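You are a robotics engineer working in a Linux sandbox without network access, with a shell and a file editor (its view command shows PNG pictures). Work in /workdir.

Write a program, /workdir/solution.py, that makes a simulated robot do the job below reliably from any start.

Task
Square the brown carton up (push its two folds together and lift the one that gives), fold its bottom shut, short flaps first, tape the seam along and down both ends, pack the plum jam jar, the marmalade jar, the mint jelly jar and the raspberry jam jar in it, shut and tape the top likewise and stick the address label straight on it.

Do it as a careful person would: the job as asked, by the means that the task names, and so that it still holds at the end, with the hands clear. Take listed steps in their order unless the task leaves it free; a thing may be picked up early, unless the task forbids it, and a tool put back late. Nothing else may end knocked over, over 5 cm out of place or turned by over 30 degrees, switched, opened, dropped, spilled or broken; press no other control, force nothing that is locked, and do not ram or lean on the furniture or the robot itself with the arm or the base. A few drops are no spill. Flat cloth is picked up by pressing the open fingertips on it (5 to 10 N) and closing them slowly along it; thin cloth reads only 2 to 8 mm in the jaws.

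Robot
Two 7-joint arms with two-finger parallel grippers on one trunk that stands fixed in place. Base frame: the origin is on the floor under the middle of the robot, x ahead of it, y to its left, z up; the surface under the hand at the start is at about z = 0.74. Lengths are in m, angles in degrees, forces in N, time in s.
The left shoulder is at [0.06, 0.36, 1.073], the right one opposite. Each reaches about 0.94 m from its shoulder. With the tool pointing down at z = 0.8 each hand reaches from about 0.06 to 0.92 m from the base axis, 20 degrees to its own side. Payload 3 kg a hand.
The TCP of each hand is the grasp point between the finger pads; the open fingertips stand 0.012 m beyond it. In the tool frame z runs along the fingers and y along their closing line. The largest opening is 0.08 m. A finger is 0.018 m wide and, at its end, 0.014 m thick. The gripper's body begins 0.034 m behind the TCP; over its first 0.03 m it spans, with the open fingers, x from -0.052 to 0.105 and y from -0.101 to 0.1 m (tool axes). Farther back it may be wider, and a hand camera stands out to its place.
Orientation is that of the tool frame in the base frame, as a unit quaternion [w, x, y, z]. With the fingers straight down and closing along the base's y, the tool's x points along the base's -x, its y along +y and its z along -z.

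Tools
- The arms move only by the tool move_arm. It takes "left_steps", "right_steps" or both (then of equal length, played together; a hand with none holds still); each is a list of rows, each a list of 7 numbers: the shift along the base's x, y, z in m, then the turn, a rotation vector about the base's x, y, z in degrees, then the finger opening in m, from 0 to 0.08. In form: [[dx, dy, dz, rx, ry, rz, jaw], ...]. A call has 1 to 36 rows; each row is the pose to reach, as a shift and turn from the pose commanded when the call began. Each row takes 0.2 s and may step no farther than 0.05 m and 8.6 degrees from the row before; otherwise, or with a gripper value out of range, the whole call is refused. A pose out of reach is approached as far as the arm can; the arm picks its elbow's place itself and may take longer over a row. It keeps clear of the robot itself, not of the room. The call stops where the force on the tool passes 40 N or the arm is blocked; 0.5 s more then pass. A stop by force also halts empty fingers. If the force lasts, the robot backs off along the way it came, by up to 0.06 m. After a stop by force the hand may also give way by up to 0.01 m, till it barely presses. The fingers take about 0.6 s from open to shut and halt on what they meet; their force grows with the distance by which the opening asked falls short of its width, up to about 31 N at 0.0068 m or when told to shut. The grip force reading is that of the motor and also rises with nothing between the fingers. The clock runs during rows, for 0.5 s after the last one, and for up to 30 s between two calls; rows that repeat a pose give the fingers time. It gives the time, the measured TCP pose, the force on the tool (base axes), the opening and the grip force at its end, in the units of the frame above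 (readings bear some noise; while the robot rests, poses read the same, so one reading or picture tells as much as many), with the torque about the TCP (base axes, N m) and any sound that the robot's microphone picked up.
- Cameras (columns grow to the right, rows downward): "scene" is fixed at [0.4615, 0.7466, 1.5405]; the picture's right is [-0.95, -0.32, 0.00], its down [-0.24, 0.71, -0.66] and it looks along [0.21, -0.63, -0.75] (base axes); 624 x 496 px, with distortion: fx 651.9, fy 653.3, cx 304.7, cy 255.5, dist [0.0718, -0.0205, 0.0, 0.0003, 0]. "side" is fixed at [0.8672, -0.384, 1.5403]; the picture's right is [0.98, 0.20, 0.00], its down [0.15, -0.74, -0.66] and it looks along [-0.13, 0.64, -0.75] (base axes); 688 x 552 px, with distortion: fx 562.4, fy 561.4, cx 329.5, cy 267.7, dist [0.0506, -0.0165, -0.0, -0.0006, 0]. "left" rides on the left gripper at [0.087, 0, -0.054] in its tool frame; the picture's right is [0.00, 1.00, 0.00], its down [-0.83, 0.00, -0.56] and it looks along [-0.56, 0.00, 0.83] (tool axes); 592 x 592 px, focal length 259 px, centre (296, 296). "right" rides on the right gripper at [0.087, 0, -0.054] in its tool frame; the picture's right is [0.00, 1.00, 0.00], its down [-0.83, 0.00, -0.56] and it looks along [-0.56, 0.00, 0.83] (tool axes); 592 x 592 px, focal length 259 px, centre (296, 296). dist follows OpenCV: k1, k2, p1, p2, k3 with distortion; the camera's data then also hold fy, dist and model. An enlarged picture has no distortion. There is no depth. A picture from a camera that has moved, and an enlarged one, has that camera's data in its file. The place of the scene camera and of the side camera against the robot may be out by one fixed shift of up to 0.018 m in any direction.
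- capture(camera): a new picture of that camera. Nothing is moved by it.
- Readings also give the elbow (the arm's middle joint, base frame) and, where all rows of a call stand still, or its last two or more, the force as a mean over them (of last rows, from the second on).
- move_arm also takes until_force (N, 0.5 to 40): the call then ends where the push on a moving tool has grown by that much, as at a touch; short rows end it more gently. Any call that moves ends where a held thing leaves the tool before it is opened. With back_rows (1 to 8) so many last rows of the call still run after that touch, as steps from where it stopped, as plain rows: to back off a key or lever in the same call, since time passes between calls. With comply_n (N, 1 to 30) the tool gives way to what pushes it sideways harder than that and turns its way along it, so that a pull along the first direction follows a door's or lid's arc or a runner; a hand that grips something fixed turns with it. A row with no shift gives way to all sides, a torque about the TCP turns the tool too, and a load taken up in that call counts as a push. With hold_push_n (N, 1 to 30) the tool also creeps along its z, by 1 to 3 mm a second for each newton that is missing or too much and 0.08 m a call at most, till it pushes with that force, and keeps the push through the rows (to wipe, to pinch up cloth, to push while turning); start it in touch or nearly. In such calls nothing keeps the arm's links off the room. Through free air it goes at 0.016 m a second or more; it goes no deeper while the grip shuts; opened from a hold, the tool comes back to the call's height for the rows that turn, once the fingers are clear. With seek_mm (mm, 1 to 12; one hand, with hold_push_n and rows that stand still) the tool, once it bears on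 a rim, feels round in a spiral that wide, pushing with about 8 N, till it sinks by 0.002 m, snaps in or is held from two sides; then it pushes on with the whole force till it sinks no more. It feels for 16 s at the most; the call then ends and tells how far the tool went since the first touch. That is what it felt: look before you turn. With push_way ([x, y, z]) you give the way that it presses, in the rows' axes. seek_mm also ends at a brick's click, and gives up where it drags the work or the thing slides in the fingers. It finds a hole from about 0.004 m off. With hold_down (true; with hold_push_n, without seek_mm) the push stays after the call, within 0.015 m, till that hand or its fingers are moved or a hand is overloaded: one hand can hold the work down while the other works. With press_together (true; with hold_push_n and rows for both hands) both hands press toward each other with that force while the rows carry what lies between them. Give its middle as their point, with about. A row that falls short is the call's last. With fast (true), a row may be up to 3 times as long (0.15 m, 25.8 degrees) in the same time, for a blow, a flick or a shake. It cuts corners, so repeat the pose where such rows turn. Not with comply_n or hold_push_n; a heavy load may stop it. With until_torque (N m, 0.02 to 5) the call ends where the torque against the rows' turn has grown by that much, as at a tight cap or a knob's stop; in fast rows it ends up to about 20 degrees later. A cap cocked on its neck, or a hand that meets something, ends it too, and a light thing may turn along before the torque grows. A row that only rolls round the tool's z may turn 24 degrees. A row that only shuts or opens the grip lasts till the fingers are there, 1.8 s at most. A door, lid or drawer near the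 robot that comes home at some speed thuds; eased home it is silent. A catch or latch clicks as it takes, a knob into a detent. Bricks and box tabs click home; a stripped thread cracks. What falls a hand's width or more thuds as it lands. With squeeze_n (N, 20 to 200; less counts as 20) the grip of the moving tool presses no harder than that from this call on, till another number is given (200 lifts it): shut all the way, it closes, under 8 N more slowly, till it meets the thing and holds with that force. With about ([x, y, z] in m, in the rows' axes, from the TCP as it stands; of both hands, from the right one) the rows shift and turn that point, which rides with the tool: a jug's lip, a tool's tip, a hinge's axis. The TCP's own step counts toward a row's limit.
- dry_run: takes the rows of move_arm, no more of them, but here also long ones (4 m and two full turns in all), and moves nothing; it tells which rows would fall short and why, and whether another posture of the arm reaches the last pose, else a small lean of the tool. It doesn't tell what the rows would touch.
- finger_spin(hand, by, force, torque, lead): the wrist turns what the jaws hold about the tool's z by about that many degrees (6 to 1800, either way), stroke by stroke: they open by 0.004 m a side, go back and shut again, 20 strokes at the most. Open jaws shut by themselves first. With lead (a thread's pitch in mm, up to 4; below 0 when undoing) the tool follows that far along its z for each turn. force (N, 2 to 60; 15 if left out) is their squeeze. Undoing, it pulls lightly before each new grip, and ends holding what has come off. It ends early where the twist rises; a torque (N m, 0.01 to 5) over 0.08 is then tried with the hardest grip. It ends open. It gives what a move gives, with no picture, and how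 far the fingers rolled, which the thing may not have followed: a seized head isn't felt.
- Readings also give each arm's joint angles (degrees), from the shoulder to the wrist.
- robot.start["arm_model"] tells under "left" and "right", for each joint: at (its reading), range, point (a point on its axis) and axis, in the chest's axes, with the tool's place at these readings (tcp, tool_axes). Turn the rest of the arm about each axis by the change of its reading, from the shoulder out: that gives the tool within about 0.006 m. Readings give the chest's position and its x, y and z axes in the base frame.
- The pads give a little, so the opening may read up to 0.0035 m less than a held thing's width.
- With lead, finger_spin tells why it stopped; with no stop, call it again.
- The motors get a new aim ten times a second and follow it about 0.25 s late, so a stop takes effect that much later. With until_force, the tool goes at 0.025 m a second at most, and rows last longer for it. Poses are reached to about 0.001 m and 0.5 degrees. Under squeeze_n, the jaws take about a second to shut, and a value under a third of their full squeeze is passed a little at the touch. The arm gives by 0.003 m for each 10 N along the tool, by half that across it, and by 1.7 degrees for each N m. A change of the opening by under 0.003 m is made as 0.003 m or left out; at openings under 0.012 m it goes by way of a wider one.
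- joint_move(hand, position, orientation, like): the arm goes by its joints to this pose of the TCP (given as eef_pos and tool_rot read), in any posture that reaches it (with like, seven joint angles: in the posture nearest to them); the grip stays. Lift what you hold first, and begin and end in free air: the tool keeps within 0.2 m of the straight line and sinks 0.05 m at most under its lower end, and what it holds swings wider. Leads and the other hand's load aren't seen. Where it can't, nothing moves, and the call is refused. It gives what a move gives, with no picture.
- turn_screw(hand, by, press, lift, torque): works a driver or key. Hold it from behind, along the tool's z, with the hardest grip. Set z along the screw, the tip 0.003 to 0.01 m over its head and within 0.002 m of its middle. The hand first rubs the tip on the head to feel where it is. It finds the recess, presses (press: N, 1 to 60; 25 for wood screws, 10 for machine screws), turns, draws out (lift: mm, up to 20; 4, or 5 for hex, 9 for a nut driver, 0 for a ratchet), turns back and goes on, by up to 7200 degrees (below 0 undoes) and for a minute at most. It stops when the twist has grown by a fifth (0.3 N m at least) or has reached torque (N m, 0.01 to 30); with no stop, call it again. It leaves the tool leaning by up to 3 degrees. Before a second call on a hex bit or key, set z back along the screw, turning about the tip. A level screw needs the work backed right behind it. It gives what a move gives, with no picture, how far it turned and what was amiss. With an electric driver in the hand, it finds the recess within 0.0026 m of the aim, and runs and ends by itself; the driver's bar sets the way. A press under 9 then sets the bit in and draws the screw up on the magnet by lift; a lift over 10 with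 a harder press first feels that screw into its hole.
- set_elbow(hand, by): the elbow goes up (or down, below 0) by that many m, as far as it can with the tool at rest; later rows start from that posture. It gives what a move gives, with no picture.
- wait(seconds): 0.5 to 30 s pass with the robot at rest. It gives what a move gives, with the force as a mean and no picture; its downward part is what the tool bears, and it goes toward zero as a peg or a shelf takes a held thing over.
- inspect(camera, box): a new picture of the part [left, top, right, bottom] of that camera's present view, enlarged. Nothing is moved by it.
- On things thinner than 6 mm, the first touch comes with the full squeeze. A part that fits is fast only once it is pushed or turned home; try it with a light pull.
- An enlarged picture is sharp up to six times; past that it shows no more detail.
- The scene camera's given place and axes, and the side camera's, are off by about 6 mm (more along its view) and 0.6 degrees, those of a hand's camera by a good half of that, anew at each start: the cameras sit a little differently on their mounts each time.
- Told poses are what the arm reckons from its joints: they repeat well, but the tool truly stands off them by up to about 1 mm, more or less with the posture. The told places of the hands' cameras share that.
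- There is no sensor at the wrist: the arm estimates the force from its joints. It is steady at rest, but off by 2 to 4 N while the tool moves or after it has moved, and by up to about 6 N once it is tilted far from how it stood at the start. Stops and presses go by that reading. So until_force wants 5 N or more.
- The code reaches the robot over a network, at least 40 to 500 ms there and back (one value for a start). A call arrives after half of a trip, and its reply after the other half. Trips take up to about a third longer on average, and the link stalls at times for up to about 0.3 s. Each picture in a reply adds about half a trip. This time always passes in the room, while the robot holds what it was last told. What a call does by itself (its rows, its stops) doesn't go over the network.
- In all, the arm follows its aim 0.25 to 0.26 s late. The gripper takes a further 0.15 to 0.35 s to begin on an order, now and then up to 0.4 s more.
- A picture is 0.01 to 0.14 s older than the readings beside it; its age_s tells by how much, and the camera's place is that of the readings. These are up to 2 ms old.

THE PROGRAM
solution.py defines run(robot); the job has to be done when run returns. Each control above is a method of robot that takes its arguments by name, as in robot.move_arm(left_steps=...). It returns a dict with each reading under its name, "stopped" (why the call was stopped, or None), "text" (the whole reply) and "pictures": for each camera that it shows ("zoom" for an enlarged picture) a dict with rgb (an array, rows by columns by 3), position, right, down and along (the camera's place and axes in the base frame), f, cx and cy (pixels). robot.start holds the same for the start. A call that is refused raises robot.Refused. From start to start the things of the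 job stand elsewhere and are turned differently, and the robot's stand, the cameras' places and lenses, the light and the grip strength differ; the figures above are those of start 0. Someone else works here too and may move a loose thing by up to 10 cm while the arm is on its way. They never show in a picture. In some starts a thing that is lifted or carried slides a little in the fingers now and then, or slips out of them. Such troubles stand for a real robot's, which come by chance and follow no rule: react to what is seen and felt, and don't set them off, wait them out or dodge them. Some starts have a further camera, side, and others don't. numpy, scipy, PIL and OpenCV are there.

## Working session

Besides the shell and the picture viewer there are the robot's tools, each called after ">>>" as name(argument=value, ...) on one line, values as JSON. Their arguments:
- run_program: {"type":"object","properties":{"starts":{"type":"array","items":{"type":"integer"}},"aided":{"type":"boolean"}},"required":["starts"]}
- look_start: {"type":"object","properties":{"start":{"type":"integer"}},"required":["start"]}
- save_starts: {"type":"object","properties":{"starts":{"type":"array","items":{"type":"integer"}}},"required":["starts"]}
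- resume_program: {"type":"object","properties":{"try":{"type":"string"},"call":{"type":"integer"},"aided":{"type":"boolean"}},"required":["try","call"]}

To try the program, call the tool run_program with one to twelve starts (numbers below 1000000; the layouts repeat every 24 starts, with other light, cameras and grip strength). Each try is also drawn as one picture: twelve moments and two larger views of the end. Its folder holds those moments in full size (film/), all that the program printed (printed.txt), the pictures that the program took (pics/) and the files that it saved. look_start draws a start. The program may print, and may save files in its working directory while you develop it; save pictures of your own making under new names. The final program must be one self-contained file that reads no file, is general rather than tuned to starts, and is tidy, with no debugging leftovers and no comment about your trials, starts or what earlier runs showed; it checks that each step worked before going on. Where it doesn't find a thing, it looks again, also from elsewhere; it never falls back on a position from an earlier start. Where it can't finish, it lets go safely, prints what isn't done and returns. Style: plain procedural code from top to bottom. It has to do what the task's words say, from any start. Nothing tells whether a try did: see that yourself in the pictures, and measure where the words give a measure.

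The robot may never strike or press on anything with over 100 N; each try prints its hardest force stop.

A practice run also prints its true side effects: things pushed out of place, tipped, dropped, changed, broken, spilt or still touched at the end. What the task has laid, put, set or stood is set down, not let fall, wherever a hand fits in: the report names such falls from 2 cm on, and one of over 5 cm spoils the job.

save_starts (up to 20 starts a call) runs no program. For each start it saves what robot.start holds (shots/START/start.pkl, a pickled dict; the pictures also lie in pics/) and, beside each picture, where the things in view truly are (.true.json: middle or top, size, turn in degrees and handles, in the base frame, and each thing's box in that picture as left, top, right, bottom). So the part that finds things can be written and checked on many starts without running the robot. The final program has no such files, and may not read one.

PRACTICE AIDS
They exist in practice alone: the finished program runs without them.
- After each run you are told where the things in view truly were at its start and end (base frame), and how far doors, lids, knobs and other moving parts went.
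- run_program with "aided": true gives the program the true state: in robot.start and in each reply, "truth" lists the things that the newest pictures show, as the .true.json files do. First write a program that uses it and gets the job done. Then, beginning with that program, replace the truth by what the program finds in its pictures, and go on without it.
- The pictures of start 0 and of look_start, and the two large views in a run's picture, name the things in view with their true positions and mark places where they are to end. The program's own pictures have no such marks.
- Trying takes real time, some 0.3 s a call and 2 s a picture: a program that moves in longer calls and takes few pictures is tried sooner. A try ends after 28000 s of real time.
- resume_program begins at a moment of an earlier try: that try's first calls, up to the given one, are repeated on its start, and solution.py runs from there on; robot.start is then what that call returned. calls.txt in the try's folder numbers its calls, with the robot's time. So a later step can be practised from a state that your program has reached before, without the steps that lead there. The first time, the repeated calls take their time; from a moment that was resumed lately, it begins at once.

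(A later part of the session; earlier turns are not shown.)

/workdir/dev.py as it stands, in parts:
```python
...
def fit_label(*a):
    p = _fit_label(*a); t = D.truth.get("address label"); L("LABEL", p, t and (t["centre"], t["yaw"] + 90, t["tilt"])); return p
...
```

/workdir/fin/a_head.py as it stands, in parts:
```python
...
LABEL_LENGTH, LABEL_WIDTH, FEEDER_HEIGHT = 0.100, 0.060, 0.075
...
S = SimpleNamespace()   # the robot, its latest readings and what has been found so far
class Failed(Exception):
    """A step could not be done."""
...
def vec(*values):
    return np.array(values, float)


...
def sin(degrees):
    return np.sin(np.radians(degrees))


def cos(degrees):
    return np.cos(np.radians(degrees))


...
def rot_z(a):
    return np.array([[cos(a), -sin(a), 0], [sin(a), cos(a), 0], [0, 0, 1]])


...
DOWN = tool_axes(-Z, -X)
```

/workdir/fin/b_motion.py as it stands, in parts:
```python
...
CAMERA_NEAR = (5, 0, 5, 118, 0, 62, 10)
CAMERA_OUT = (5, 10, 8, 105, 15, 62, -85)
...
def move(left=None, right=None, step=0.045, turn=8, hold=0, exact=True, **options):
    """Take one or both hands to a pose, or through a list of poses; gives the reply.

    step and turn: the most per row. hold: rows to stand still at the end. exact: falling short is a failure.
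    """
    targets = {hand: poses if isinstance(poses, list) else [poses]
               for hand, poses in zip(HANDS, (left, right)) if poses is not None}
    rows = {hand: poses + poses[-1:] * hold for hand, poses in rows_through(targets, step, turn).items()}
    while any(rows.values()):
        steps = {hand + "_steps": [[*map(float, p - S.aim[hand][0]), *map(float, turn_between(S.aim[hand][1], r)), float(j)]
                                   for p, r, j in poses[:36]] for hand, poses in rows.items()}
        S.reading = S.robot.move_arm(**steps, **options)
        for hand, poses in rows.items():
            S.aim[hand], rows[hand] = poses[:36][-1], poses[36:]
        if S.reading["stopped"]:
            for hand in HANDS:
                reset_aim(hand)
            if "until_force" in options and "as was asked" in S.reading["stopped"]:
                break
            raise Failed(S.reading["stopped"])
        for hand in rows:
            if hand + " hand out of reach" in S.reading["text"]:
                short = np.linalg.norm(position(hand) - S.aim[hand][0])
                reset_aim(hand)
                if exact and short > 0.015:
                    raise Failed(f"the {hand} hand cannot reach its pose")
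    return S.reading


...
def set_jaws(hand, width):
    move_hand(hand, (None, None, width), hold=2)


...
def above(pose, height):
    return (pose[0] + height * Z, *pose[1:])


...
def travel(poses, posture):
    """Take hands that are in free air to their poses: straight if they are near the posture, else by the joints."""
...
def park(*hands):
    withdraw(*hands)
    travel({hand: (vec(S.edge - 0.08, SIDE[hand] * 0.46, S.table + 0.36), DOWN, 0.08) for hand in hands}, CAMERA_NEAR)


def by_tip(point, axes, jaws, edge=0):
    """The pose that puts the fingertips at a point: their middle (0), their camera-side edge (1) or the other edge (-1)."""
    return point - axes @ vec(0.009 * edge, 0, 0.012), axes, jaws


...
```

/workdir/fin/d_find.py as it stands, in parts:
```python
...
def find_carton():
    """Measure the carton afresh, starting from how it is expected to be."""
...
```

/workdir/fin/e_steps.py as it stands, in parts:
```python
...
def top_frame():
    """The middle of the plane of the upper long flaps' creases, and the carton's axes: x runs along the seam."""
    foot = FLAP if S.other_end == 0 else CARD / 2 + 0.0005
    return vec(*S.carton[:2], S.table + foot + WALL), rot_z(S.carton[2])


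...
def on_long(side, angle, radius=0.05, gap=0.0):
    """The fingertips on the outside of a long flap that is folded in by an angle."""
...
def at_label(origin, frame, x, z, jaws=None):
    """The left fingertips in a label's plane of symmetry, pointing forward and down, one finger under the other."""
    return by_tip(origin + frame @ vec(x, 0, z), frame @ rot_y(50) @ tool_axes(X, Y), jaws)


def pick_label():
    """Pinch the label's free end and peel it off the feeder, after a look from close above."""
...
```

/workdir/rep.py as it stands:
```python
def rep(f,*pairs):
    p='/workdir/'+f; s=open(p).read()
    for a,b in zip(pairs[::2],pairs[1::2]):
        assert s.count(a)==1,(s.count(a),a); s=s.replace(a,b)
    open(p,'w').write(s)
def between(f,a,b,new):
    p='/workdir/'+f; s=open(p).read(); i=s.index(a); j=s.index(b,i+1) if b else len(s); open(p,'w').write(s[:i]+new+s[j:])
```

```bash
cd /workdir; sed -n 330,610p fin/e_steps.py; cat fin/f_run.py
```

```text
        S.places["tape gun"] = find("tape gun", see_gun, ["right"]) if place is None else place
        if place is None or np.linalg.norm(place[:2] - before[:2]) > 0.02:
            continue
        move(right=[gun_grip(0.08), gun_grip()])
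        set_jaws("right", 0)
        if 0.018 < opening("right") < 0.026:
            S.holding = "tape gun"
            move(right=gun_grip(0.03, 0), step=0.01)
            move(right=gun_grip(0.25, 0))
            return
        move(right=[gun_grip(), gun_grip(), gun_grip(), gun_grip(0.15)])
    raise Failed("the tape gun cannot be gripped")


def put_gun_back():
    move(right=[(vec(S.edge + 0.01, -0.22, S.table + 0.41),), gun_grip(0.2, 0), gun_grip(0.02, 0)])
    move(right=gun_grip(0, 0), step=0.01, hold=1)
    set_jaws("right", 0.06)
    S.holding = None
    move(right=gun_grip(0.2))


def roller_at(x, z, pitch=0, yaw=0):
    """The gun on its side, its roller at a place over the seam."""
    origin, frame = top_frame()
    axes = frame @ rot_z(yaw) @ rot_y(pitch) @ tool_axes(Y, Z)
    return origin + frame @ vec(x, 0, z) - axes @ vec(*ROLLER), axes, 0.0


def roll(path, **options):
    return move(right=[roller_at(*point) for point in path], **options)


def lay_tape():
    """Roll the tape up the far end, along the seam and down the near end, and cut it, while the left hand holds the flaps."""
    def straddle(height, jaws):
        return in_carton(vec(-0.055, 0, height), endways(-1, 35), jaws, 1)

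    ready = straddle(0.13, 0.05)
    park("right")
    swing("left", (ready[0] + 0.03 * Y, ready[1]), (20, 10, -40, 130, 60, 30, -80))
    move(straddle(0.09, 0.05))
    move([straddle(0.045, 0.05), straddle(0.02, 0.035), straddle(-0.005, 0.03)], step=0.012, hold=2)
    pick_gun()

    low = -0.055 if S.other_end == 0 else -0.042
    move(right=[(vec(S.edge + 0.06, -0.22, S.table + 0.41), roller_at(0, 0)[1]), roller_at(0.135, 0.08)])
    roll([(0.135, low)], step=0.03)
    roll([(0.107, low)], step=0.008, hold=1)
    roll([(0.107, 0.0)], step=0.008)
    roll([(0.107, 0.014), (0.098, 0.014), (0.088, 0.0075)], step=0.005)
    roll([(0.0, 0.0075)], step=0.01)

    move([shifted("left", -0.01, 0, 0.06), shifted("left", -0.01, 0.12, 0.06), on_long(1, 90, 0.03, 0.04)])
    move(on_long(1, 90, 0.03, -0.007), step=0.01, hold=1)

    roll([(-0.098, 0.0075)], step=0.01)
    roll([(-0.108, 0.009, -15), (-0.118, 0.007, -55)], step=0.01, turn=6)
    roll([(-0.116, -0.003, -55), (-0.107, -0.006, -55)], step=0.005)
    roll([(-0.107, -0.053, -55)], step=0.008)
    for pitch, yaw in ((-47, 4), (-43, 4), (-39, 4), (-47, 8), (-43, 8), (-39, 8), (-47, 0)):    # rock the blade onto the tape
        if "snap" in roll([(-0.107, -0.053, pitch, yaw)], hold=1)["text"]:
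            break
    roll([(-0.135, -0.053, pitch)], step=0.01)
    roll([(-0.15, -0.04, pitch), (-0.16, 0.07, -30)], step=0.02)
    move([shifted("left", 0, 0, 0.03), shifted("left", 0, 0.15, 0.2)])
    put_gun_back()


def tape_seam():
    lay_tape()
    S.carton[4:8] = 90
    find_carton()
    if S.carton[6:8].min() < 80:
        raise Failed("the tape does not hold the flaps")


# ---------------------------------------------------------------- turning the carton over

def tip_on_end():
    """Take the carton between both hands and tip it away from the robot, onto its far end."""
    middle, frame = top_frame()
    middle, goal = middle - WALL / 2 * Z, work_spot()

    def beside(side, centre, tip, gap):
        tipped = frame @ rot_y(tip)
        return by_tip(centre + tipped @ vec(-0.035, side * (SHORT / 2 + CARD + gap), 0.016),
                      tipped @ rot_y(-45) @ rot_x(-side * 78) @ rot_z(side * 90) @ DOWN, 0.04, 1)

    def centre_at(tip):
        x, y = middle[:2] + (goal[:2] - middle[:2]) * tip / 90
        return vec(x, y, S.table + (LONG / 2 + CARD) * sin(tip) + (WALL / 2 + FLAP) * cos(tip) + 0.004)

    for hand, posture in zip(HANDS, ((5, 30, 0, 112, 90, 80, 0), (10, 30, 5, 120, 115, 65, -5))):
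        swing(hand, beside(SIDE[hand], middle + 0.13 * Z, 30, 0.05), posture)
    move_both(lambda side: beside(side, middle, 0, 0.02))
    move_both(lambda side: beside(side, middle, 0, -0.005), step=0.01, hold=2)
    move_both(lambda side: [beside(side, centre_at(tip), tip, -0.005) for tip in range(0, 91, 5)]
              + [beside(side, centre_at(90) - 0.005 * Z, 90, -0.005)], hold=1)
    move_both(lambda side: [beside(side, centre_at(90), 90, 0.02),
                            beside(side, centre_at(90) + vec(-0.03, 0, 0.15), 40, 0.04)])
    S.attitude, S.other_end, S.carton = "on end", 90, vec(*goal[:2], S.carton[2], 90, 0, 0, 0, 0)
    find_carton()


def stand_upright():
    """Pinch the right top flap and tip the carton on, onto its taped bottom."""
    middle, frame, goal = vec(*S.carton[:2], S.table + LONG / 2 + CARD), rot_z(S.carton[2]), work_spot() - (0.01, 0, 0)

    def pinch(tip, back=0.0, jaws=0.0):
        tipped = rot_z(S.carton[2] + (goal[2] - S.carton[2]) * tip / 90) @ rot_y(tip)
        x, y = middle[:2] + (goal[:2] - middle[:2]) * tip / 90
        centre = vec(x, y, S.table + (LONG / 2 + CARD) * cos(tip) + (WALL + CARD) / 2 * sin(tip))
        fold = S.carton[7]
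        point = vec(-WALL / 2 - 0.059 * cos(fold) - back, -(SHORT + CARD) / 2 + 0.059 * sin(fold), 0)
        return centre + tipped @ point, tipped @ tool_axes(X, Z), jaws

    park("left")
    swing("right", above(pinch(0, 0.07), 0.2), (68, 36, -11, 131, -112, 79, -10))
    move(right=[above(pinch(0, 0.07, 0.03), 0.03), pinch(0, 0.04, 0.03), pinch(0, 0, 0.03)])
    set_jaws("right", 0)
    if opening("right") < 0.001:
        move(right=[pinch(0, 0, 0.03), pinch(0, 0.07, 0.03)])
        raise Failed("the top flap was missed")
    move(right=[pinch(tip) for tip in range(0, 91, 5)], hold=1)
    set_jaws("right", 0.03)
    S.attitude, S.carton[:3] = "standing", goal
    find_carton()


def turn_over():
    if S.other_end == 0:
        tip_on_end()
    if S.attitude == "on end":
        stand_upright()


# ---------------------------------------------------------------- packing

def open_top():
    if S.carton[6:8].max() > -30:
        splay_long()
    if S.carton[4:6].max() > -30:
        splay_short()


def grip_turn(name, wanted):
    """The hand's turn, near the wanted one, at which the open fingers keep clear of the other jars."""
    others = [S.places[other] for other in JARS if other != name and other in S.places]

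    def merit(turn):
        fingers = [S.places[name] + side * 0.042 * vec(-sin(turn), cos(turn)) for side in (1, -1)]
        clearance = min([np.linalg.norm(finger - other) for finger in fingers for other in others], default=1)
        return min(clearance, 0.055) - 1e-5 * abs(turn - wanted)

    return max(range(-100, 61, 10), key=merit)


def pick_jar(name, wanted_turn):
    """Take a jar by its lid, after a look from close above."""
    for _ in range(5):
        axes = rot_z(grip_turn(name, wanted_turn)) @ DOWN
        before = S.places[name]
        move((vec(*before, S.table + JAR_HEIGHT + 0.17), axes, 0.07))
        move((vec(*before, S.table + JAR_HEIGHT + 0.06),), hold=1)
        place = see_jar([look("left")], name)
        S.places[name] = find(name, lambda views: see_jar(views, name), ["left"]) if place is None else place
        if place is None or np.linalg.norm(place - before) > 0.015:
            continue
        lid = vec(*place, S.table + JAR_HEIGHT - 0.002)
        move([(lid + 0.03 * Z,), (lid,)], step=0.03)
        set_jaws("left", 0)
        if abs(opening("left") - 2 * JAR_RADIUS) < 0.006:
            S.holding = name
            move((lid + 0.02 * Z,), step=0.01)
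            move((lid + 0.18 * Z,))
            return
        set_jaws("left", 0.07)
        move((lid + 0.1 * Z,))
    raise Failed(f"the {name} cannot be gripped")


def pack_jar(name, end, side):
    """Set a jar into one quarter of the carton; the hand leans toward the middle to stay clear of the short flap."""
    park("right")
    pick_jar(name, S.carton[2] + side * 90)
    frame, lean = rot_z(S.carton[2]), rot_y(-end * 12)
    floor = vec(*S.carton[:2], S.table + 0.0075)
    foot = floor + frame @ vec(end * (0.046 - JAR_RADIUS), side * 0.031, 0)
    down = foot + frame @ lean @ vec(end * JAR_RADIUS, 0, JAR_HEIGHT - 0.002)
    move([(down + 0.17 * Z, frame @ lean @ rot_z(side * 90) @ DOWN), (down + 0.025 * Z,)])
    move((down,), step=0.01, hold=1, until_force=8)
    move((S.aim["left"][0] + frame @ vec(end * 0.005, 0, 0), None, 0.07), hold=2)
    S.holding = None
    del S.places[name]
    move((down + 0.19 * Z,))
    place = see_jar(find_carton(), name, 0.0075, floor)
    if place is None or np.any(np.abs((place - floor[:2]) @ frame[:2, :2]) > (LONG / 2, SHORT / 2)):
        raise Failed(f"the {name} does not stand in the carton")


def pack():
    open_top()
    for name, end, side in zip(JARS, (1, -1, 1, -1), (-1, -1, 1, 1)):
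        if name in S.places:
            pack_jar(name, end, side)


# ---------------------------------------------------------------- labelling

def at_label(origin, frame, x, z, jaws=None):
    """The left fingertips in a label's plane of symmetry, pointing forward and down, one finger under the other."""
    return by_tip(origin + frame @ vec(x, 0, z), frame @ rot_y(50) @ tool_axes(X, Y), jaws)


def pick_label():
    """Pinch the label's free end and peel it off the feeder, after a look from close above."""
    for _ in range(4):
        x, y, turn = before = S.places["label"]
        origin = vec(x, y, S.table + FEEDER_HEIGHT)
        travel({"left": (origin + vec(-0.04, 0, 0.13), endways(-1, 10), 0.04)}, CAMERA_NEAR)
        place = see_label([look("left")])
        S.places["label"] = find("label", see_label, ["left"]) if place is None else place
        if place is None or np.linalg.norm(place[:2] - before[:2]) > 0.03:
            continue
        origin, frame = vec(*place[:2], origin[2]), rot_z(place[2])
        swing("left", at_label(origin, frame, -0.08, 0.13), (0, 35, 0, 110, 0, -10, -90))
        move([at_label(origin, frame, -0.06, 0.03, 0.04), at_label(origin, frame, -0.035, 0.001)], step=0.02, hold=1)
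        move(at_label(origin, frame, -0.035, 0.001, 0.03), hold=1)
        move(at_label(origin, frame, -0.030, 0.013, 0.018), step=0.005, hold=1)
        move(at_label(origin, frame, -0.029, 0.015, 0.0), hold=3)
        move([at_label(origin, frame, -0.04, 0.04), at_label(origin, frame, -0.08, 0.17)], step=0.015)
        S.holding = "label"
        return
    raise Failed("the label cannot be gripped")


def stick_label():
    """Lay the label on the left flap, along the seam, from its far end on, and press it down."""
    park("right")
    pick_label()
    origin, frame = top_frame()
    origin = origin + frame @ vec(0, 0.034, 0.001)

    def laying(angle):
        hinge = 2 * LABEL_LENGTH / 3
        return at_label(origin, frame, LABEL_LENGTH / 2 - hinge * cos(angle) - 0.018 * cos(50),
                        hinge * sin(angle) + 0.018 * sin(50))

    def pressing(x, height, lean):
        return by_tip(origin + frame @ vec(x, 0, height), frame @ endways(1, lean), 0.0, 1)

    move(above(laying(58), 0.06))
    move(laying(58), step=0.01, hold=1)
    move([laying(angle) for angle in range(54, -3, -4)], hold=1)
    swing("right", (pressing(0.09, 0.17, 20)[0] - 0.1 * Y, pressing(0, 0, 20)[1]), CAMERA_FAR)
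    move(right=[pressing(0.06, 0.06, 35), pressing(0.04, 0.01, 35)])
    move(right=pressing(0.04, -0.004, 35), step=0.005, hold=1)
    set_jaws("left", 0.02)
    move([at_label(origin, frame, -0.05, 0.018), at_label(origin, frame, -0.09, 0.03)], step=0.005)
    S.holding = None
    move(at_label(origin, frame, -0.13, 0.12))
    park("left")
    move(right=pressing(0.04, 0.02, 35), step=0.01)
    for x in (0.033, 0.0, -0.025, -0.04):
        move(right=pressing(x + 0.009, 0.03, 0))
        move(right=pressing(x + 0.009, -0.0035, 0), step=0.008, hold=2)
        move(right=shifted("right", 0, 0, 0.035), step=0.015)
    views = find_carton()
    origin, frame = top_frame()
    place = fit_label(views, (*(origin + frame @ vec(0, 0.034, 0))[:2], S.carton[2]), origin[2] + 0.002)
    if place is None or abs(place[2] - S.carton[2]) > 8:
        raise Failed("the label does not lie straight on the carton")


# ---------------------------------------------------------------- the job

def prepare():
    survey()
    slide_carton()
    feel_table()
    calibrate()


def let_go():
    """Put down whatever is held and take the hands away."""
    if S.holding == "tape gun":
        withdraw("left")
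        put_gun_back()
    S.holding = None
    withdraw(*HANDS)


STEPS = (
    ("finding the things", prepare),
    ("squaring the carton up", square_up),
    ("folding the bottom shut", shut_flaps),
    ("taping the bottom", tape_seam),
    ("turning the carton over", turn_over),
    ("packing the jars", pack),
    ("folding the top shut", shut_flaps),
    ("taping the top", tape_seam),
    ("sticking the label on", stick_label),
)


def begin(robot):
    S.robot, S.reading, S.holding = robot, robot.start, None
    S.aim = {hand: (position(hand), orientation(hand), min(opening(hand), 0.08)) for hand in HANDS}
    S.tint = {hand: white_balance(robot.start["pictures"][hand]) for hand in HANDS}
    S.mount = {hand: np.zeros(6) for hand in HANDS}
    S.table, S.edge = 0.74, 0.54    # first guesses; both are measured
    S.attitude, S.other_end = "lying", 0


def work(steps):
    for number, (name, step) in enumerate(steps):
        try:
            step()
        except Failed as failure:
            print(f"Stopped while {name}: {failure}. Not done:", ", ".join(left for left, _ in steps[number:]))
            let_go()
            return
    park(*HANDS)


def run(robot):
    begin(robot)
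    work(STEPS)
```

```bash
cd /workdir; cat dev.py build.py lg.sh last.sh rep.py; ls runs | tail -20
```

```text
# ======== development layer
import pickle, sys, copy
np.set_printoptions(precision=3, suppress=True, linewidth=160)
D = SimpleNamespace(truth={}, last={}, n=0, views=[], log=open("log.txt", "w"), fits=[], states={}, pics=0, step=0)
def L(*a, loud=False):
    s = f"[{D.n} {S.reading['time_s']:.0f}s] " + " ".join(map(str, a)); D.log.write(s + "\n"); D.log.flush()
    if loud or LOUD: print(s)
class Spy:
    def __init__(s, r): s.r = r; s.Refused = r.Refused; s.start = r.start
    def __getattr__(s, n):
        def f(**k):
            if D.n not in D.states: snapshot(D.step)
            try: r = getattr(s.r, n)(**k)
            except s.r.Refused as e: D.n += 1; L("REFUSED", n, str(e)[:150], loud=True); raise
            D.n += 1
            if r.get("truth"):
                for t in r["truth"]:
                    o = D.truth.get(t["name"])
                    if o and "centre" in t and "centre" in o and ("jar" in t["name"] or "gun" in t["name"] or t["name"] in("brown carton","address label")) and np.linalg.norm(np.subtract(t["centre"], o["centre"])) > 0.015: L("   moved", t["name"], o["centre"], o.get("yaw"), "->", t["centre"], t.get("yaw"), t.get("tilt"))
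                    D.truth[t["name"]] = t
                D.last.update({t["name"]: t for t in r["truth"]})
            if n in ("move_arm", "joint_move"):
                D.last = {t["name"]: t for t in r.get("truth") or []}
                fr = sys._getframe(1)
                while fr.f_code.co_name in ("move", "move_hand", "move_both", "set_jaws", "swing", "travel", "roll", "both", "withdraw", "park"): fr = fr.f_back
                extra = [l[:170] for l in r["text"].split("\n") if not l.startswith(("time_s", "left_", "right_", "chest", "left joints", "right joints"))]
                hs = [h for h in HANDS if h + "_steps" in k or k.get("hand") == h]
                L(f"{fr.f_code.co_name}:{fr.f_lineno}", *[f"{h[0]}{np.array(r[h+'_eef_pos'])} F{np.round(r[h+'_force']).astype(int)} w{r[h+'_width']:.4f}" + (f" q{np.round(r[h+'_joint angles']).astype(int)}" if n == "joint_move" else "") for h in hs], *extra)
                for l in extra:
                    if "out of reach" in l or ("stopped" in l and "as was asked" not in l): print(f"[{D.n}] {fr.f_code.co_name}:{fr.f_lineno}", l.replace(", approached as far as the arm can", "")[:140])
            return r
        return f
_look, _fit_carton, _calibrate, _feel, _see_gun, _see_jar, _see_label, _fit_label = look, fit_carton, calibrate, feel_table, see_gun, see_jar, see_label, fit_label
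def true_carton():
    t = D.last.get("brown carton"); s = ""
    if t:
        c = np.array(t["centre"]); s = f"T{c} y{t['yaw']} t{t['tilt']} "
        i = D.last.get("brown carton inside")
        if i: s += f"in{i['top']} "
    return s + " ".join("".join(w[0] for w in n.split()[2:]) + f"={t['now']:.0f}" for n, t in sorted(D.last.items()) if "now" in t and "carton" in n)
def fit_carton(views, guess):
    v, q = _fit_carton(views, guess)
    D.fits.append(dict(n=D.n, attitude=S.attitude, other=S.other_end, guess=np.array(guess), fit=v.copy(), q=q, truth=dict(D.last), pics=[w.pic for w in views], hands=[w.hand for w in views], mount=dict(S.mount), table=S.table))
    L("FIT", S.attitude, v[:2], v[2:].round(0), round(q, 2), true_carton()); return v, q
def look(hand):
    v = _look(hand); D.pics += 1; v.pic = D.n; return v
def calibrate(): _calibrate(); L("CAL", S.mount, S.table, S.edge)
def see_gun(v):
    p = _see_gun(v); t = D.truth.get("red tape gun")
    L("GUN", p, t and p is not None and ((rot_z(-t["yaw"]) @ (vec(*p[:2], 0) - t["centre"]))[:2] * 1000).round(1), t and t["yaw"]); return p
def see_jar(v, n, *a):
    p = _see_jar(v, n, *a); t = D.truth.get(n); L("JAR", n, p, t and (t["centre"], t["tilt"])); return p
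def fit_label(*a):
    p = _fit_label(*a); t = D.truth.get("address label"); L("LABEL", p, t and (t["centre"], t["yaw"] + 90, t["tilt"])); return p
def snapshot(name):
    D.states[D.n] = (name, copy.deepcopy({k: v for k, v in vars(S).items() if k not in ("robot", "reading")}))
def run(robot):
    spy = Spy(robot); steps = STEPS
    if RESUME:
        D.n, k, state = RESUME[0], RESUME[1], pickle.loads(bytes.fromhex(RESUME[2]))
        vars(S).update(state); S.robot = spy; S.reading = robot.start if "left_eef_pos" in robot.start else robot.wait(seconds=0.5); steps = STEPS[k:]
    else: begin(spy)
    def wrap(name, f):
        def g():
            D.step = [n for n, _ in STEPS].index(name); snapshot(D.step); L("=====", name); f()
        return name, g
    steps = [wrap(*s) for s in steps if [n for n, _ in STEPS].index(s[0]) < UPTO]
    try: experiment() if "experiment" in globals() else work(steps)
    finally:
        pickle.dump((D.fits, D.states, S.tint), open("dev.pkl", "wb")); L("END", loud=True)
def zoom(c, P, half):
    pic = S.robot.capture(camera=c)["pictures"][c]; v = np.array(P) - pic["position"]; z = v @ pic["along"]
    u, w, r = v @ pic["right"] / z * pic["f"] + pic["cx"], v @ pic["down"] / z * pic["f"] + pic["cy"], half / z * pic["f"]
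    H, W = pic["rgb"].shape[:2]
    S.robot.inspect(camera=c, box=[int(max(0, u - r)), int(max(0, w - r)), int(min(W, u + r)), int(min(H, w + r))])
"""build.py [final] [upto=N] [resume=RUN:CALL] [loud]"""
import sys,glob,pickle,py_compile
a=dict((x.split('=')+[1])[:2] for x in sys.argv[1:])
src=''.join(open(f).read() for f in sorted(glob.glob('/workdir/fin/*.py')))
if 'final' not in a:
    res=None
    if 'resume' in a:
        r,n=a['resume'].split(':'); st=pickle.load(open(f'/workdir/runs/{r}/dev.pkl','rb'))[1]
        k,s=st[max(c for c in st if c<=int(n))]; res=(int(n),k,pickle.dumps(s).hex())
    src+=open('/workdir/dev.py').read()+f"\nLOUD={'loud' in a}\nUPTO={a.get('upto',99)}\nRESUME={res!r}\n"
    if 'extra' in a: src+=open(a['extra']).read()
open('/workdir/solution.py','w').write(src); py_compile.compile('/workdir/solution.py',doraise=True); print('built',src.count('\n'))
#!/bin/bash
# lg.sh [run number] [from] [to] : log lines of a run without 'moved'
R=$(ls -d /workdir/runs/${1}* | sort -V | tail -1); echo $R
awk -F'[][ ]' -v a=${2:-0} -v b=${3:-99999} '$2>=a && $2<=b' $R/log.txt | grep -v "   moved" | sed 's/, approached as far as the arm can//' | cut -c1-${W:-200}
#!/bin/bash
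# montage of the newest run's zoom pictures: last.sh [cols] [width] [pattern] [tail n]
cd /workdir; R=$(ls -d runs/* | sort -V | tail -1); python3 mont.py v/a.png ${1:-4} ${2:-400} $(ls $R/pics/*${3:-zoom}.png | tail -${4:-99}); echo $R
def rep(f,*pairs):
    p='/workdir/'+f; s=open(p).read()
    for a,b in zip(pairs[::2],pairs[1::2]):
        assert s.count(a)==1,(s.count(a),a); s=s.replace(a,b)
    open(p,'w').write(s)
def between(f,a,b,new):
    p='/workdir/'+f; s=open(p).read(); i=s.index(a); j=s.index(b,i+1) if b else len(s); open(p,'w').write(s[:i]+new+s[j:])
050_start10
050_start3
050_start5
050_start9
051_start17
052_start17
053_start17
054_start17
055_start17
056_start17
057_start17
058_start17
059_start17
060_start17
061_start17
062_start17
063_start17
064_start17
065_start17
066_start17
```

```bash
cd /workdir; cat > p1.py <<'EOF'
from rep import *
between('fin/e_steps.py','def stick_label():',None,'''def label_frame():
    """Where the label goes: on the left flap, along the seam."""
    origin, frame = top_frame()
    return origin + frame @ vec(0, 0.034, 0.001), frame


def lay_label():
    """Lay the label down from its far end on and draw the fingers off it, while the right hand holds the carton."""
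    origin, frame = label_frame()

    def laying(angle):
        hinge = 2 * LABEL_LENGTH / 3
        return at_label(origin, frame, LABEL_LENGTH / 2 - hinge * cos(angle) - 0.018 * cos(50),
                        hinge * sin(angle) + 0.018 * sin(50))

    holding = on_long(-1, 90, 0.012, -0.005)
    travel({"right": above(holding, 0.12)}, CAMERA_OUT)
    move(right=above(holding, 0.02))
    move(right=holding, step=0.008, hold=1)
    pick_label()
    move(above(laying(58), 0.06))
    move(laying(58), step=0.01, hold=1)
    move([laying(angle) for angle in range(54, -3, -4)], hold=1)
    S.holding = None
    del S.places["label"]
    set_jaws("left", 0.02)
    move([at_label(origin, frame, -0.05, 0.018), at_label(origin, frame, -0.09, 0.03)], step=0.005)
    move(at_label(origin, frame, -0.13, 0.12))


def find_stuck_label():
    views = find_carton()
    origin, _ = label_frame()
    place = fit_label(views, (*origin[:2], S.carton[2]), origin[2] + 0.002)
    if place is None:
        raise Failed("the label is not on the carton")
    return place


def stick_label():
    if "label" in S.places:
        lay_label()
    x, y, turn = find_stuck_label()
    origin, frame = vec(x, y, label_frame()[0][2]), rot_z(turn)
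    park("right")
    for along in (0.033, 0.0, -0.025, -0.04):
        spot = by_tip(origin + frame @ vec(along, 0, 0), frame @ DOWN, 0.0)
        travel({"left": above(spot, 0.035)}, CAMERA_NEAR)
        move(above(spot, -0.0035), step=0.008, hold=2)
        move(above(spot, 0.035), step=0.015)
    if abs(find_stuck_label()[2] - S.carton[2]) > 8:
        raise Failed("the label does not lie straight")
''')
rep('fin/b_motion.py','''                break
            raise Failed(S.reading["stopped"])
        for hand in rows:''','''                break
            if "left the tool" in S.reading["stopped"]:
                S.holding = None
            raise Failed(S.reading["stopped"])
        for hand in rows:''')
EOF
python3 p1.py; ls runs/062_start17 runs/063_start17; cat runs/063_start17/printed.txt | tail; W=220 ./lg.sh 063 | tail -30; grep -n "moved" runs/063_start17/log.txt | tail -20
```

```text
runs/062_start17:
calls.txt
dev.pkl
film
film.png
log.txt
pics
printed.txt
solution.py

runs/063_start17:
calls.txt
dev.pkl
film
film.png
log.txt
pics
printed.txt
solution.py
[183] experiment:1414 stopped in row 4 (right hand): the held thing left the tool; the commanded pose is now the measured one
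3 0 t=364 dt=1.5 red tape gun [ -2.  -1. -49.   0.   0.] w 0.0 F [1.0, 0.2, -0.4] 22.8 stopped in row 4 (right hand): the held thing left the tool; the comma
3 4 t=370 dt=7.8 raspberry jam jar [ 0.  1. -6. -2.  0.] w 0.049 F [0.6, -0.4, -3.1] 41.4 
[227] experiment:1414 stopped in row 4 (left hand): the held thing left the tool; the commanded pose is now the measured one
5 0 t=429 dt=1.4 marmalade jar [ -2.  -3. -51.   2.   0.] w 0.0007 F [0.0, 0.1, -0.5] 0.0 stopped in row 4 (left hand): the held thing left the tool; the comman
[242] experiment:1414 stopped in row 4 (right hand): the held thing left the tool; the commanded pose is now the measured one
5 15 t=449 dt=21.6 red tape gun [ -66.  -44. -149.   61.  176.] w 0.0 F [-0.6, 1.4, -1.0] 32.9 stopped in row 4 (right hand): the held thing left the tool; the comma
stop {'name': 'red tape gun', 'centre': [0.67, -0.342, 0.767], 'size': [0.307, 0.125, 0.058], 'yaw': 72.0, 'tilt': 176, 'foot_top_z': [0.727, 0.808], 'handles': [[0.625, -0.425, 0.761]]} ['plum jam jar', 'marmalade jar', 'mint jelly jar', 'raspberry jam jar']
lifts 7
[244 453s] END
[216 410s] experiment:1414 l[0.594 0.32  0.895] F[ 0  1 -1] w0.0491 r[ 0.672 -0.324  0.859] F[ 0  0 -5] w0.0220
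[217 411s] experiment:1414 l[0.595 0.36  0.895] F[-1  0 -2] w0.0491 r[ 0.672 -0.364  0.859] F[ 1  1 -4] w0.0220
[218 412s] experiment:1414 l[0.595 0.319 0.895] F[ 0  1 -2] w0.0491 r[ 0.672 -0.324  0.859] F[ 1  0 -4] w0.0220
[219 413s] experiment:1414 l[0.615 0.319 0.895] F[ 0 -1 -2] w0.0491 r[ 0.692 -0.324  0.859] F[-1  0 -4] w0.0220
[220 414s] experiment:1414 l[0.615 0.319 0.845] F[ 0  0 -2] w0.0491 r[ 0.692 -0.324  0.809] F[-1  0 -3] w0.0220
[221 416s] experiment:1414 l[0.615 0.32  0.806] F[ 1  1 -2] w0.0491 r[ 0.692 -0.324  0.769] F[ 0  0 -2] w0.0220
[222 417s] experiment:1421 l[0.615 0.32  0.805] F[0 0 0] w0.0702 r[ 0.693 -0.324  0.769] F[ 1  1 -2] w0.0599
[223 419s] experiment:1422 l[0.615 0.32  1.025] F[ 0  0 -1] w0.0702 r[ 0.693 -0.324  0.989] F[ 0 -1 -2] w0.0599
[224 420s] experiment:1405 l[0.615 0.405 0.955] F[ 0  0 -1] w0.0702 r[ 0.693 -0.323  0.92 ] F[-1  1 -1] w0.0599
[225 422s] experiment:1405 l[0.615 0.404 0.805] F[-1  0  0] w0.0702 r[ 0.693 -0.323  0.769] F[-2  1 -2] w0.0599
[226 425s] experiment:1406 l[0.615 0.404 0.805] F[0 0 0] w0.0493 r[ 0.693 -0.323  0.769] F[-2  0  1] w0.0220
[227 428s] experiment:1414 l[0.615 0.405 0.856] F[0 0 0] w0.0007 r[ 0.693 -0.323  0.819] F[ 0  0 -4] w0.0220 stopped in row 4 (left hand): the held thing left the tool; the commanded pose is now the measured one
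[228 429s] experiment:1414 r[ 0.693 -0.323  0.969] F[ 1  1 -5] w0.0220
[229 432s] experiment:1414 r[ 0.673 -0.363  0.969] F[-2  1 -4] w0.0220
[230 433s] experiment:1414 r[ 0.673 -0.323  0.968] F[-1 -2 -4] w0.0220
[231 434s] experiment:1414 r[ 0.673 -0.364  0.969] F[-1  1 -4] w0.0220
[232 435s] experiment:1414 r[ 0.673 -0.323  0.969] F[ 1  0 -4] w0.0220
[233 437s] experiment:1414 r[ 0.673 -0.363  0.969] F[ 0  2 -2] w0.0220
[234 438s] experiment:1414 r[ 0.673 -0.324  0.969] F[-1  1 -4] w0.0220
[235 439s] experiment:1414 r[ 0.673 -0.364  0.968] F[-1  1 -4] w0.0220
[236 440s] experiment:1414 r[ 0.673 -0.323  0.969] F[-1  1 -4] w0.0220
[237 441s] experiment:1414 r[ 0.673 -0.363  0.969] F[ 0  0 -6] w0.0220
[238 443s] experiment:1414 r[ 0.673 -0.324  0.969] F[-1  0 -3] w0.0220
[239 444s] experiment:1414 r[ 0.674 -0.363  0.97 ] F[ 0  0 -4] w0.0220
[240 446s] experiment:1414 r[ 0.674 -0.323  0.969] F[ 0  1 -4] w0.0220
[241 447s] experiment:1414 r[ 0.693 -0.323  0.969] F[-1  0 -6] w0.0220
[242 448s] experiment:1414 r[ 0.694 -0.323  0.917] F[-1  1 -1] w0.0000 heard: thud stopped in row 4 (right hand): the held thing left the tool; the commanded pose is now the measured one
[243 449s] experiment:1421 l[0.615 0.405 0.856] F[-1  0  0] w0.0700 r[ 0.694 -0.324  0.917] F[0 0 0] w0.0598
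[244 452s] experiment:1422 l[0.614 0.405 1.025] F[ 1  1 -1] w0.0700 r[ 0.694 -0.324  0.988] F[ 1  0 -1] w0.0598
[244 453s] END
241:[220 414s]    moved plum jam jar [0.615, 0.319, 0.864] -100.0 -> [0.615, 0.319, 0.814] -100.0 0
242:[220 414s]    moved red tape gun [0.734, -0.3, 0.859] 10.0 -> [0.734, -0.3, 0.809] 10.0 0
244:[221 416s]    moved plum jam jar [0.615, 0.319, 0.814] -100.0 -> [0.615, 0.32, 0.774] -100.0 0
245:[221 416s]    moved red tape gun [0.734, -0.3, 0.809] 10.0 -> [0.734, -0.299, 0.769] 10.0 0
252:[227 428s]    moved red tape gun [0.735, -0.299, 0.769] 10.0 -> [0.735, -0.299, 0.818] 10.0 0
254:[228 429s]    moved red tape gun [0.735, -0.299, 0.818] 10.0 -> [0.734, -0.299, 0.968] 10.0 0
256:[229 432s]    moved red tape gun [0.734, -0.299, 0.968] 10.0 -> [0.714, -0.339, 0.968] 10.0 0
258:[230 433s]    moved red tape gun [0.714, -0.339, 0.968] 10.0 -> [0.714, -0.299, 0.968] 10.0 0
260:[231 434s]    moved red tape gun [0.714, -0.299, 0.968] 10.0 -> [0.714, -0.339, 0.968] 10.0 0
262:[232 435s]    moved red tape gun [0.714, -0.339, 0.968] 10.0 -> [0.715, -0.299, 0.968] 10.0 0
264:[233 437s]    moved red tape gun [0.715, -0.299, 0.968] 10.0 -> [0.715, -0.339, 0.968] 10.0 0
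266:[234 438s]    moved red tape gun [0.715, -0.339, 0.968] 10.0 -> [0.715, -0.299, 0.968] 10.0 1
268:[235 439s]    moved red tape gun [0.715, -0.299, 0.968] 10.0 -> [0.714, -0.339, 0.968] 10.0 0
270:[236 440s]    moved red tape gun [0.714, -0.339, 0.968] 10.0 -> [0.714, -0.299, 0.968] 10.0 1
272:[237 441s]    moved red tape gun [0.714, -0.299, 0.968] 10.0 -> [0.714, -0.339, 0.968] 10.0 1
274:[238 443s]    moved red tape gun [0.714, -0.339, 0.968] 10.0 -> [0.715, -0.299, 0.968] 10.0 1
276:[239 444s]    moved red tape gun [0.715, -0.299, 0.968] 10.0 -> [0.715, -0.339, 0.969] 10.0 1
278:[240 446s]    moved red tape gun [0.715, -0.339, 0.969] 10.0 -> [0.715, -0.298, 0.968] 10.0 1
280:[241 447s]    moved red tape gun [0.715, -0.298, 0.968] 10.0 -> [0.734, -0.298, 0.968] 10.0 1
282:[242 448s]    moved red tape gun [0.734, -0.298, 0.968] 10.0 -> [0.67, -0.342, 0.768] 71.0 176
```

```bash
cd /workdir; python3 build.py
```

```text
built 1406
```

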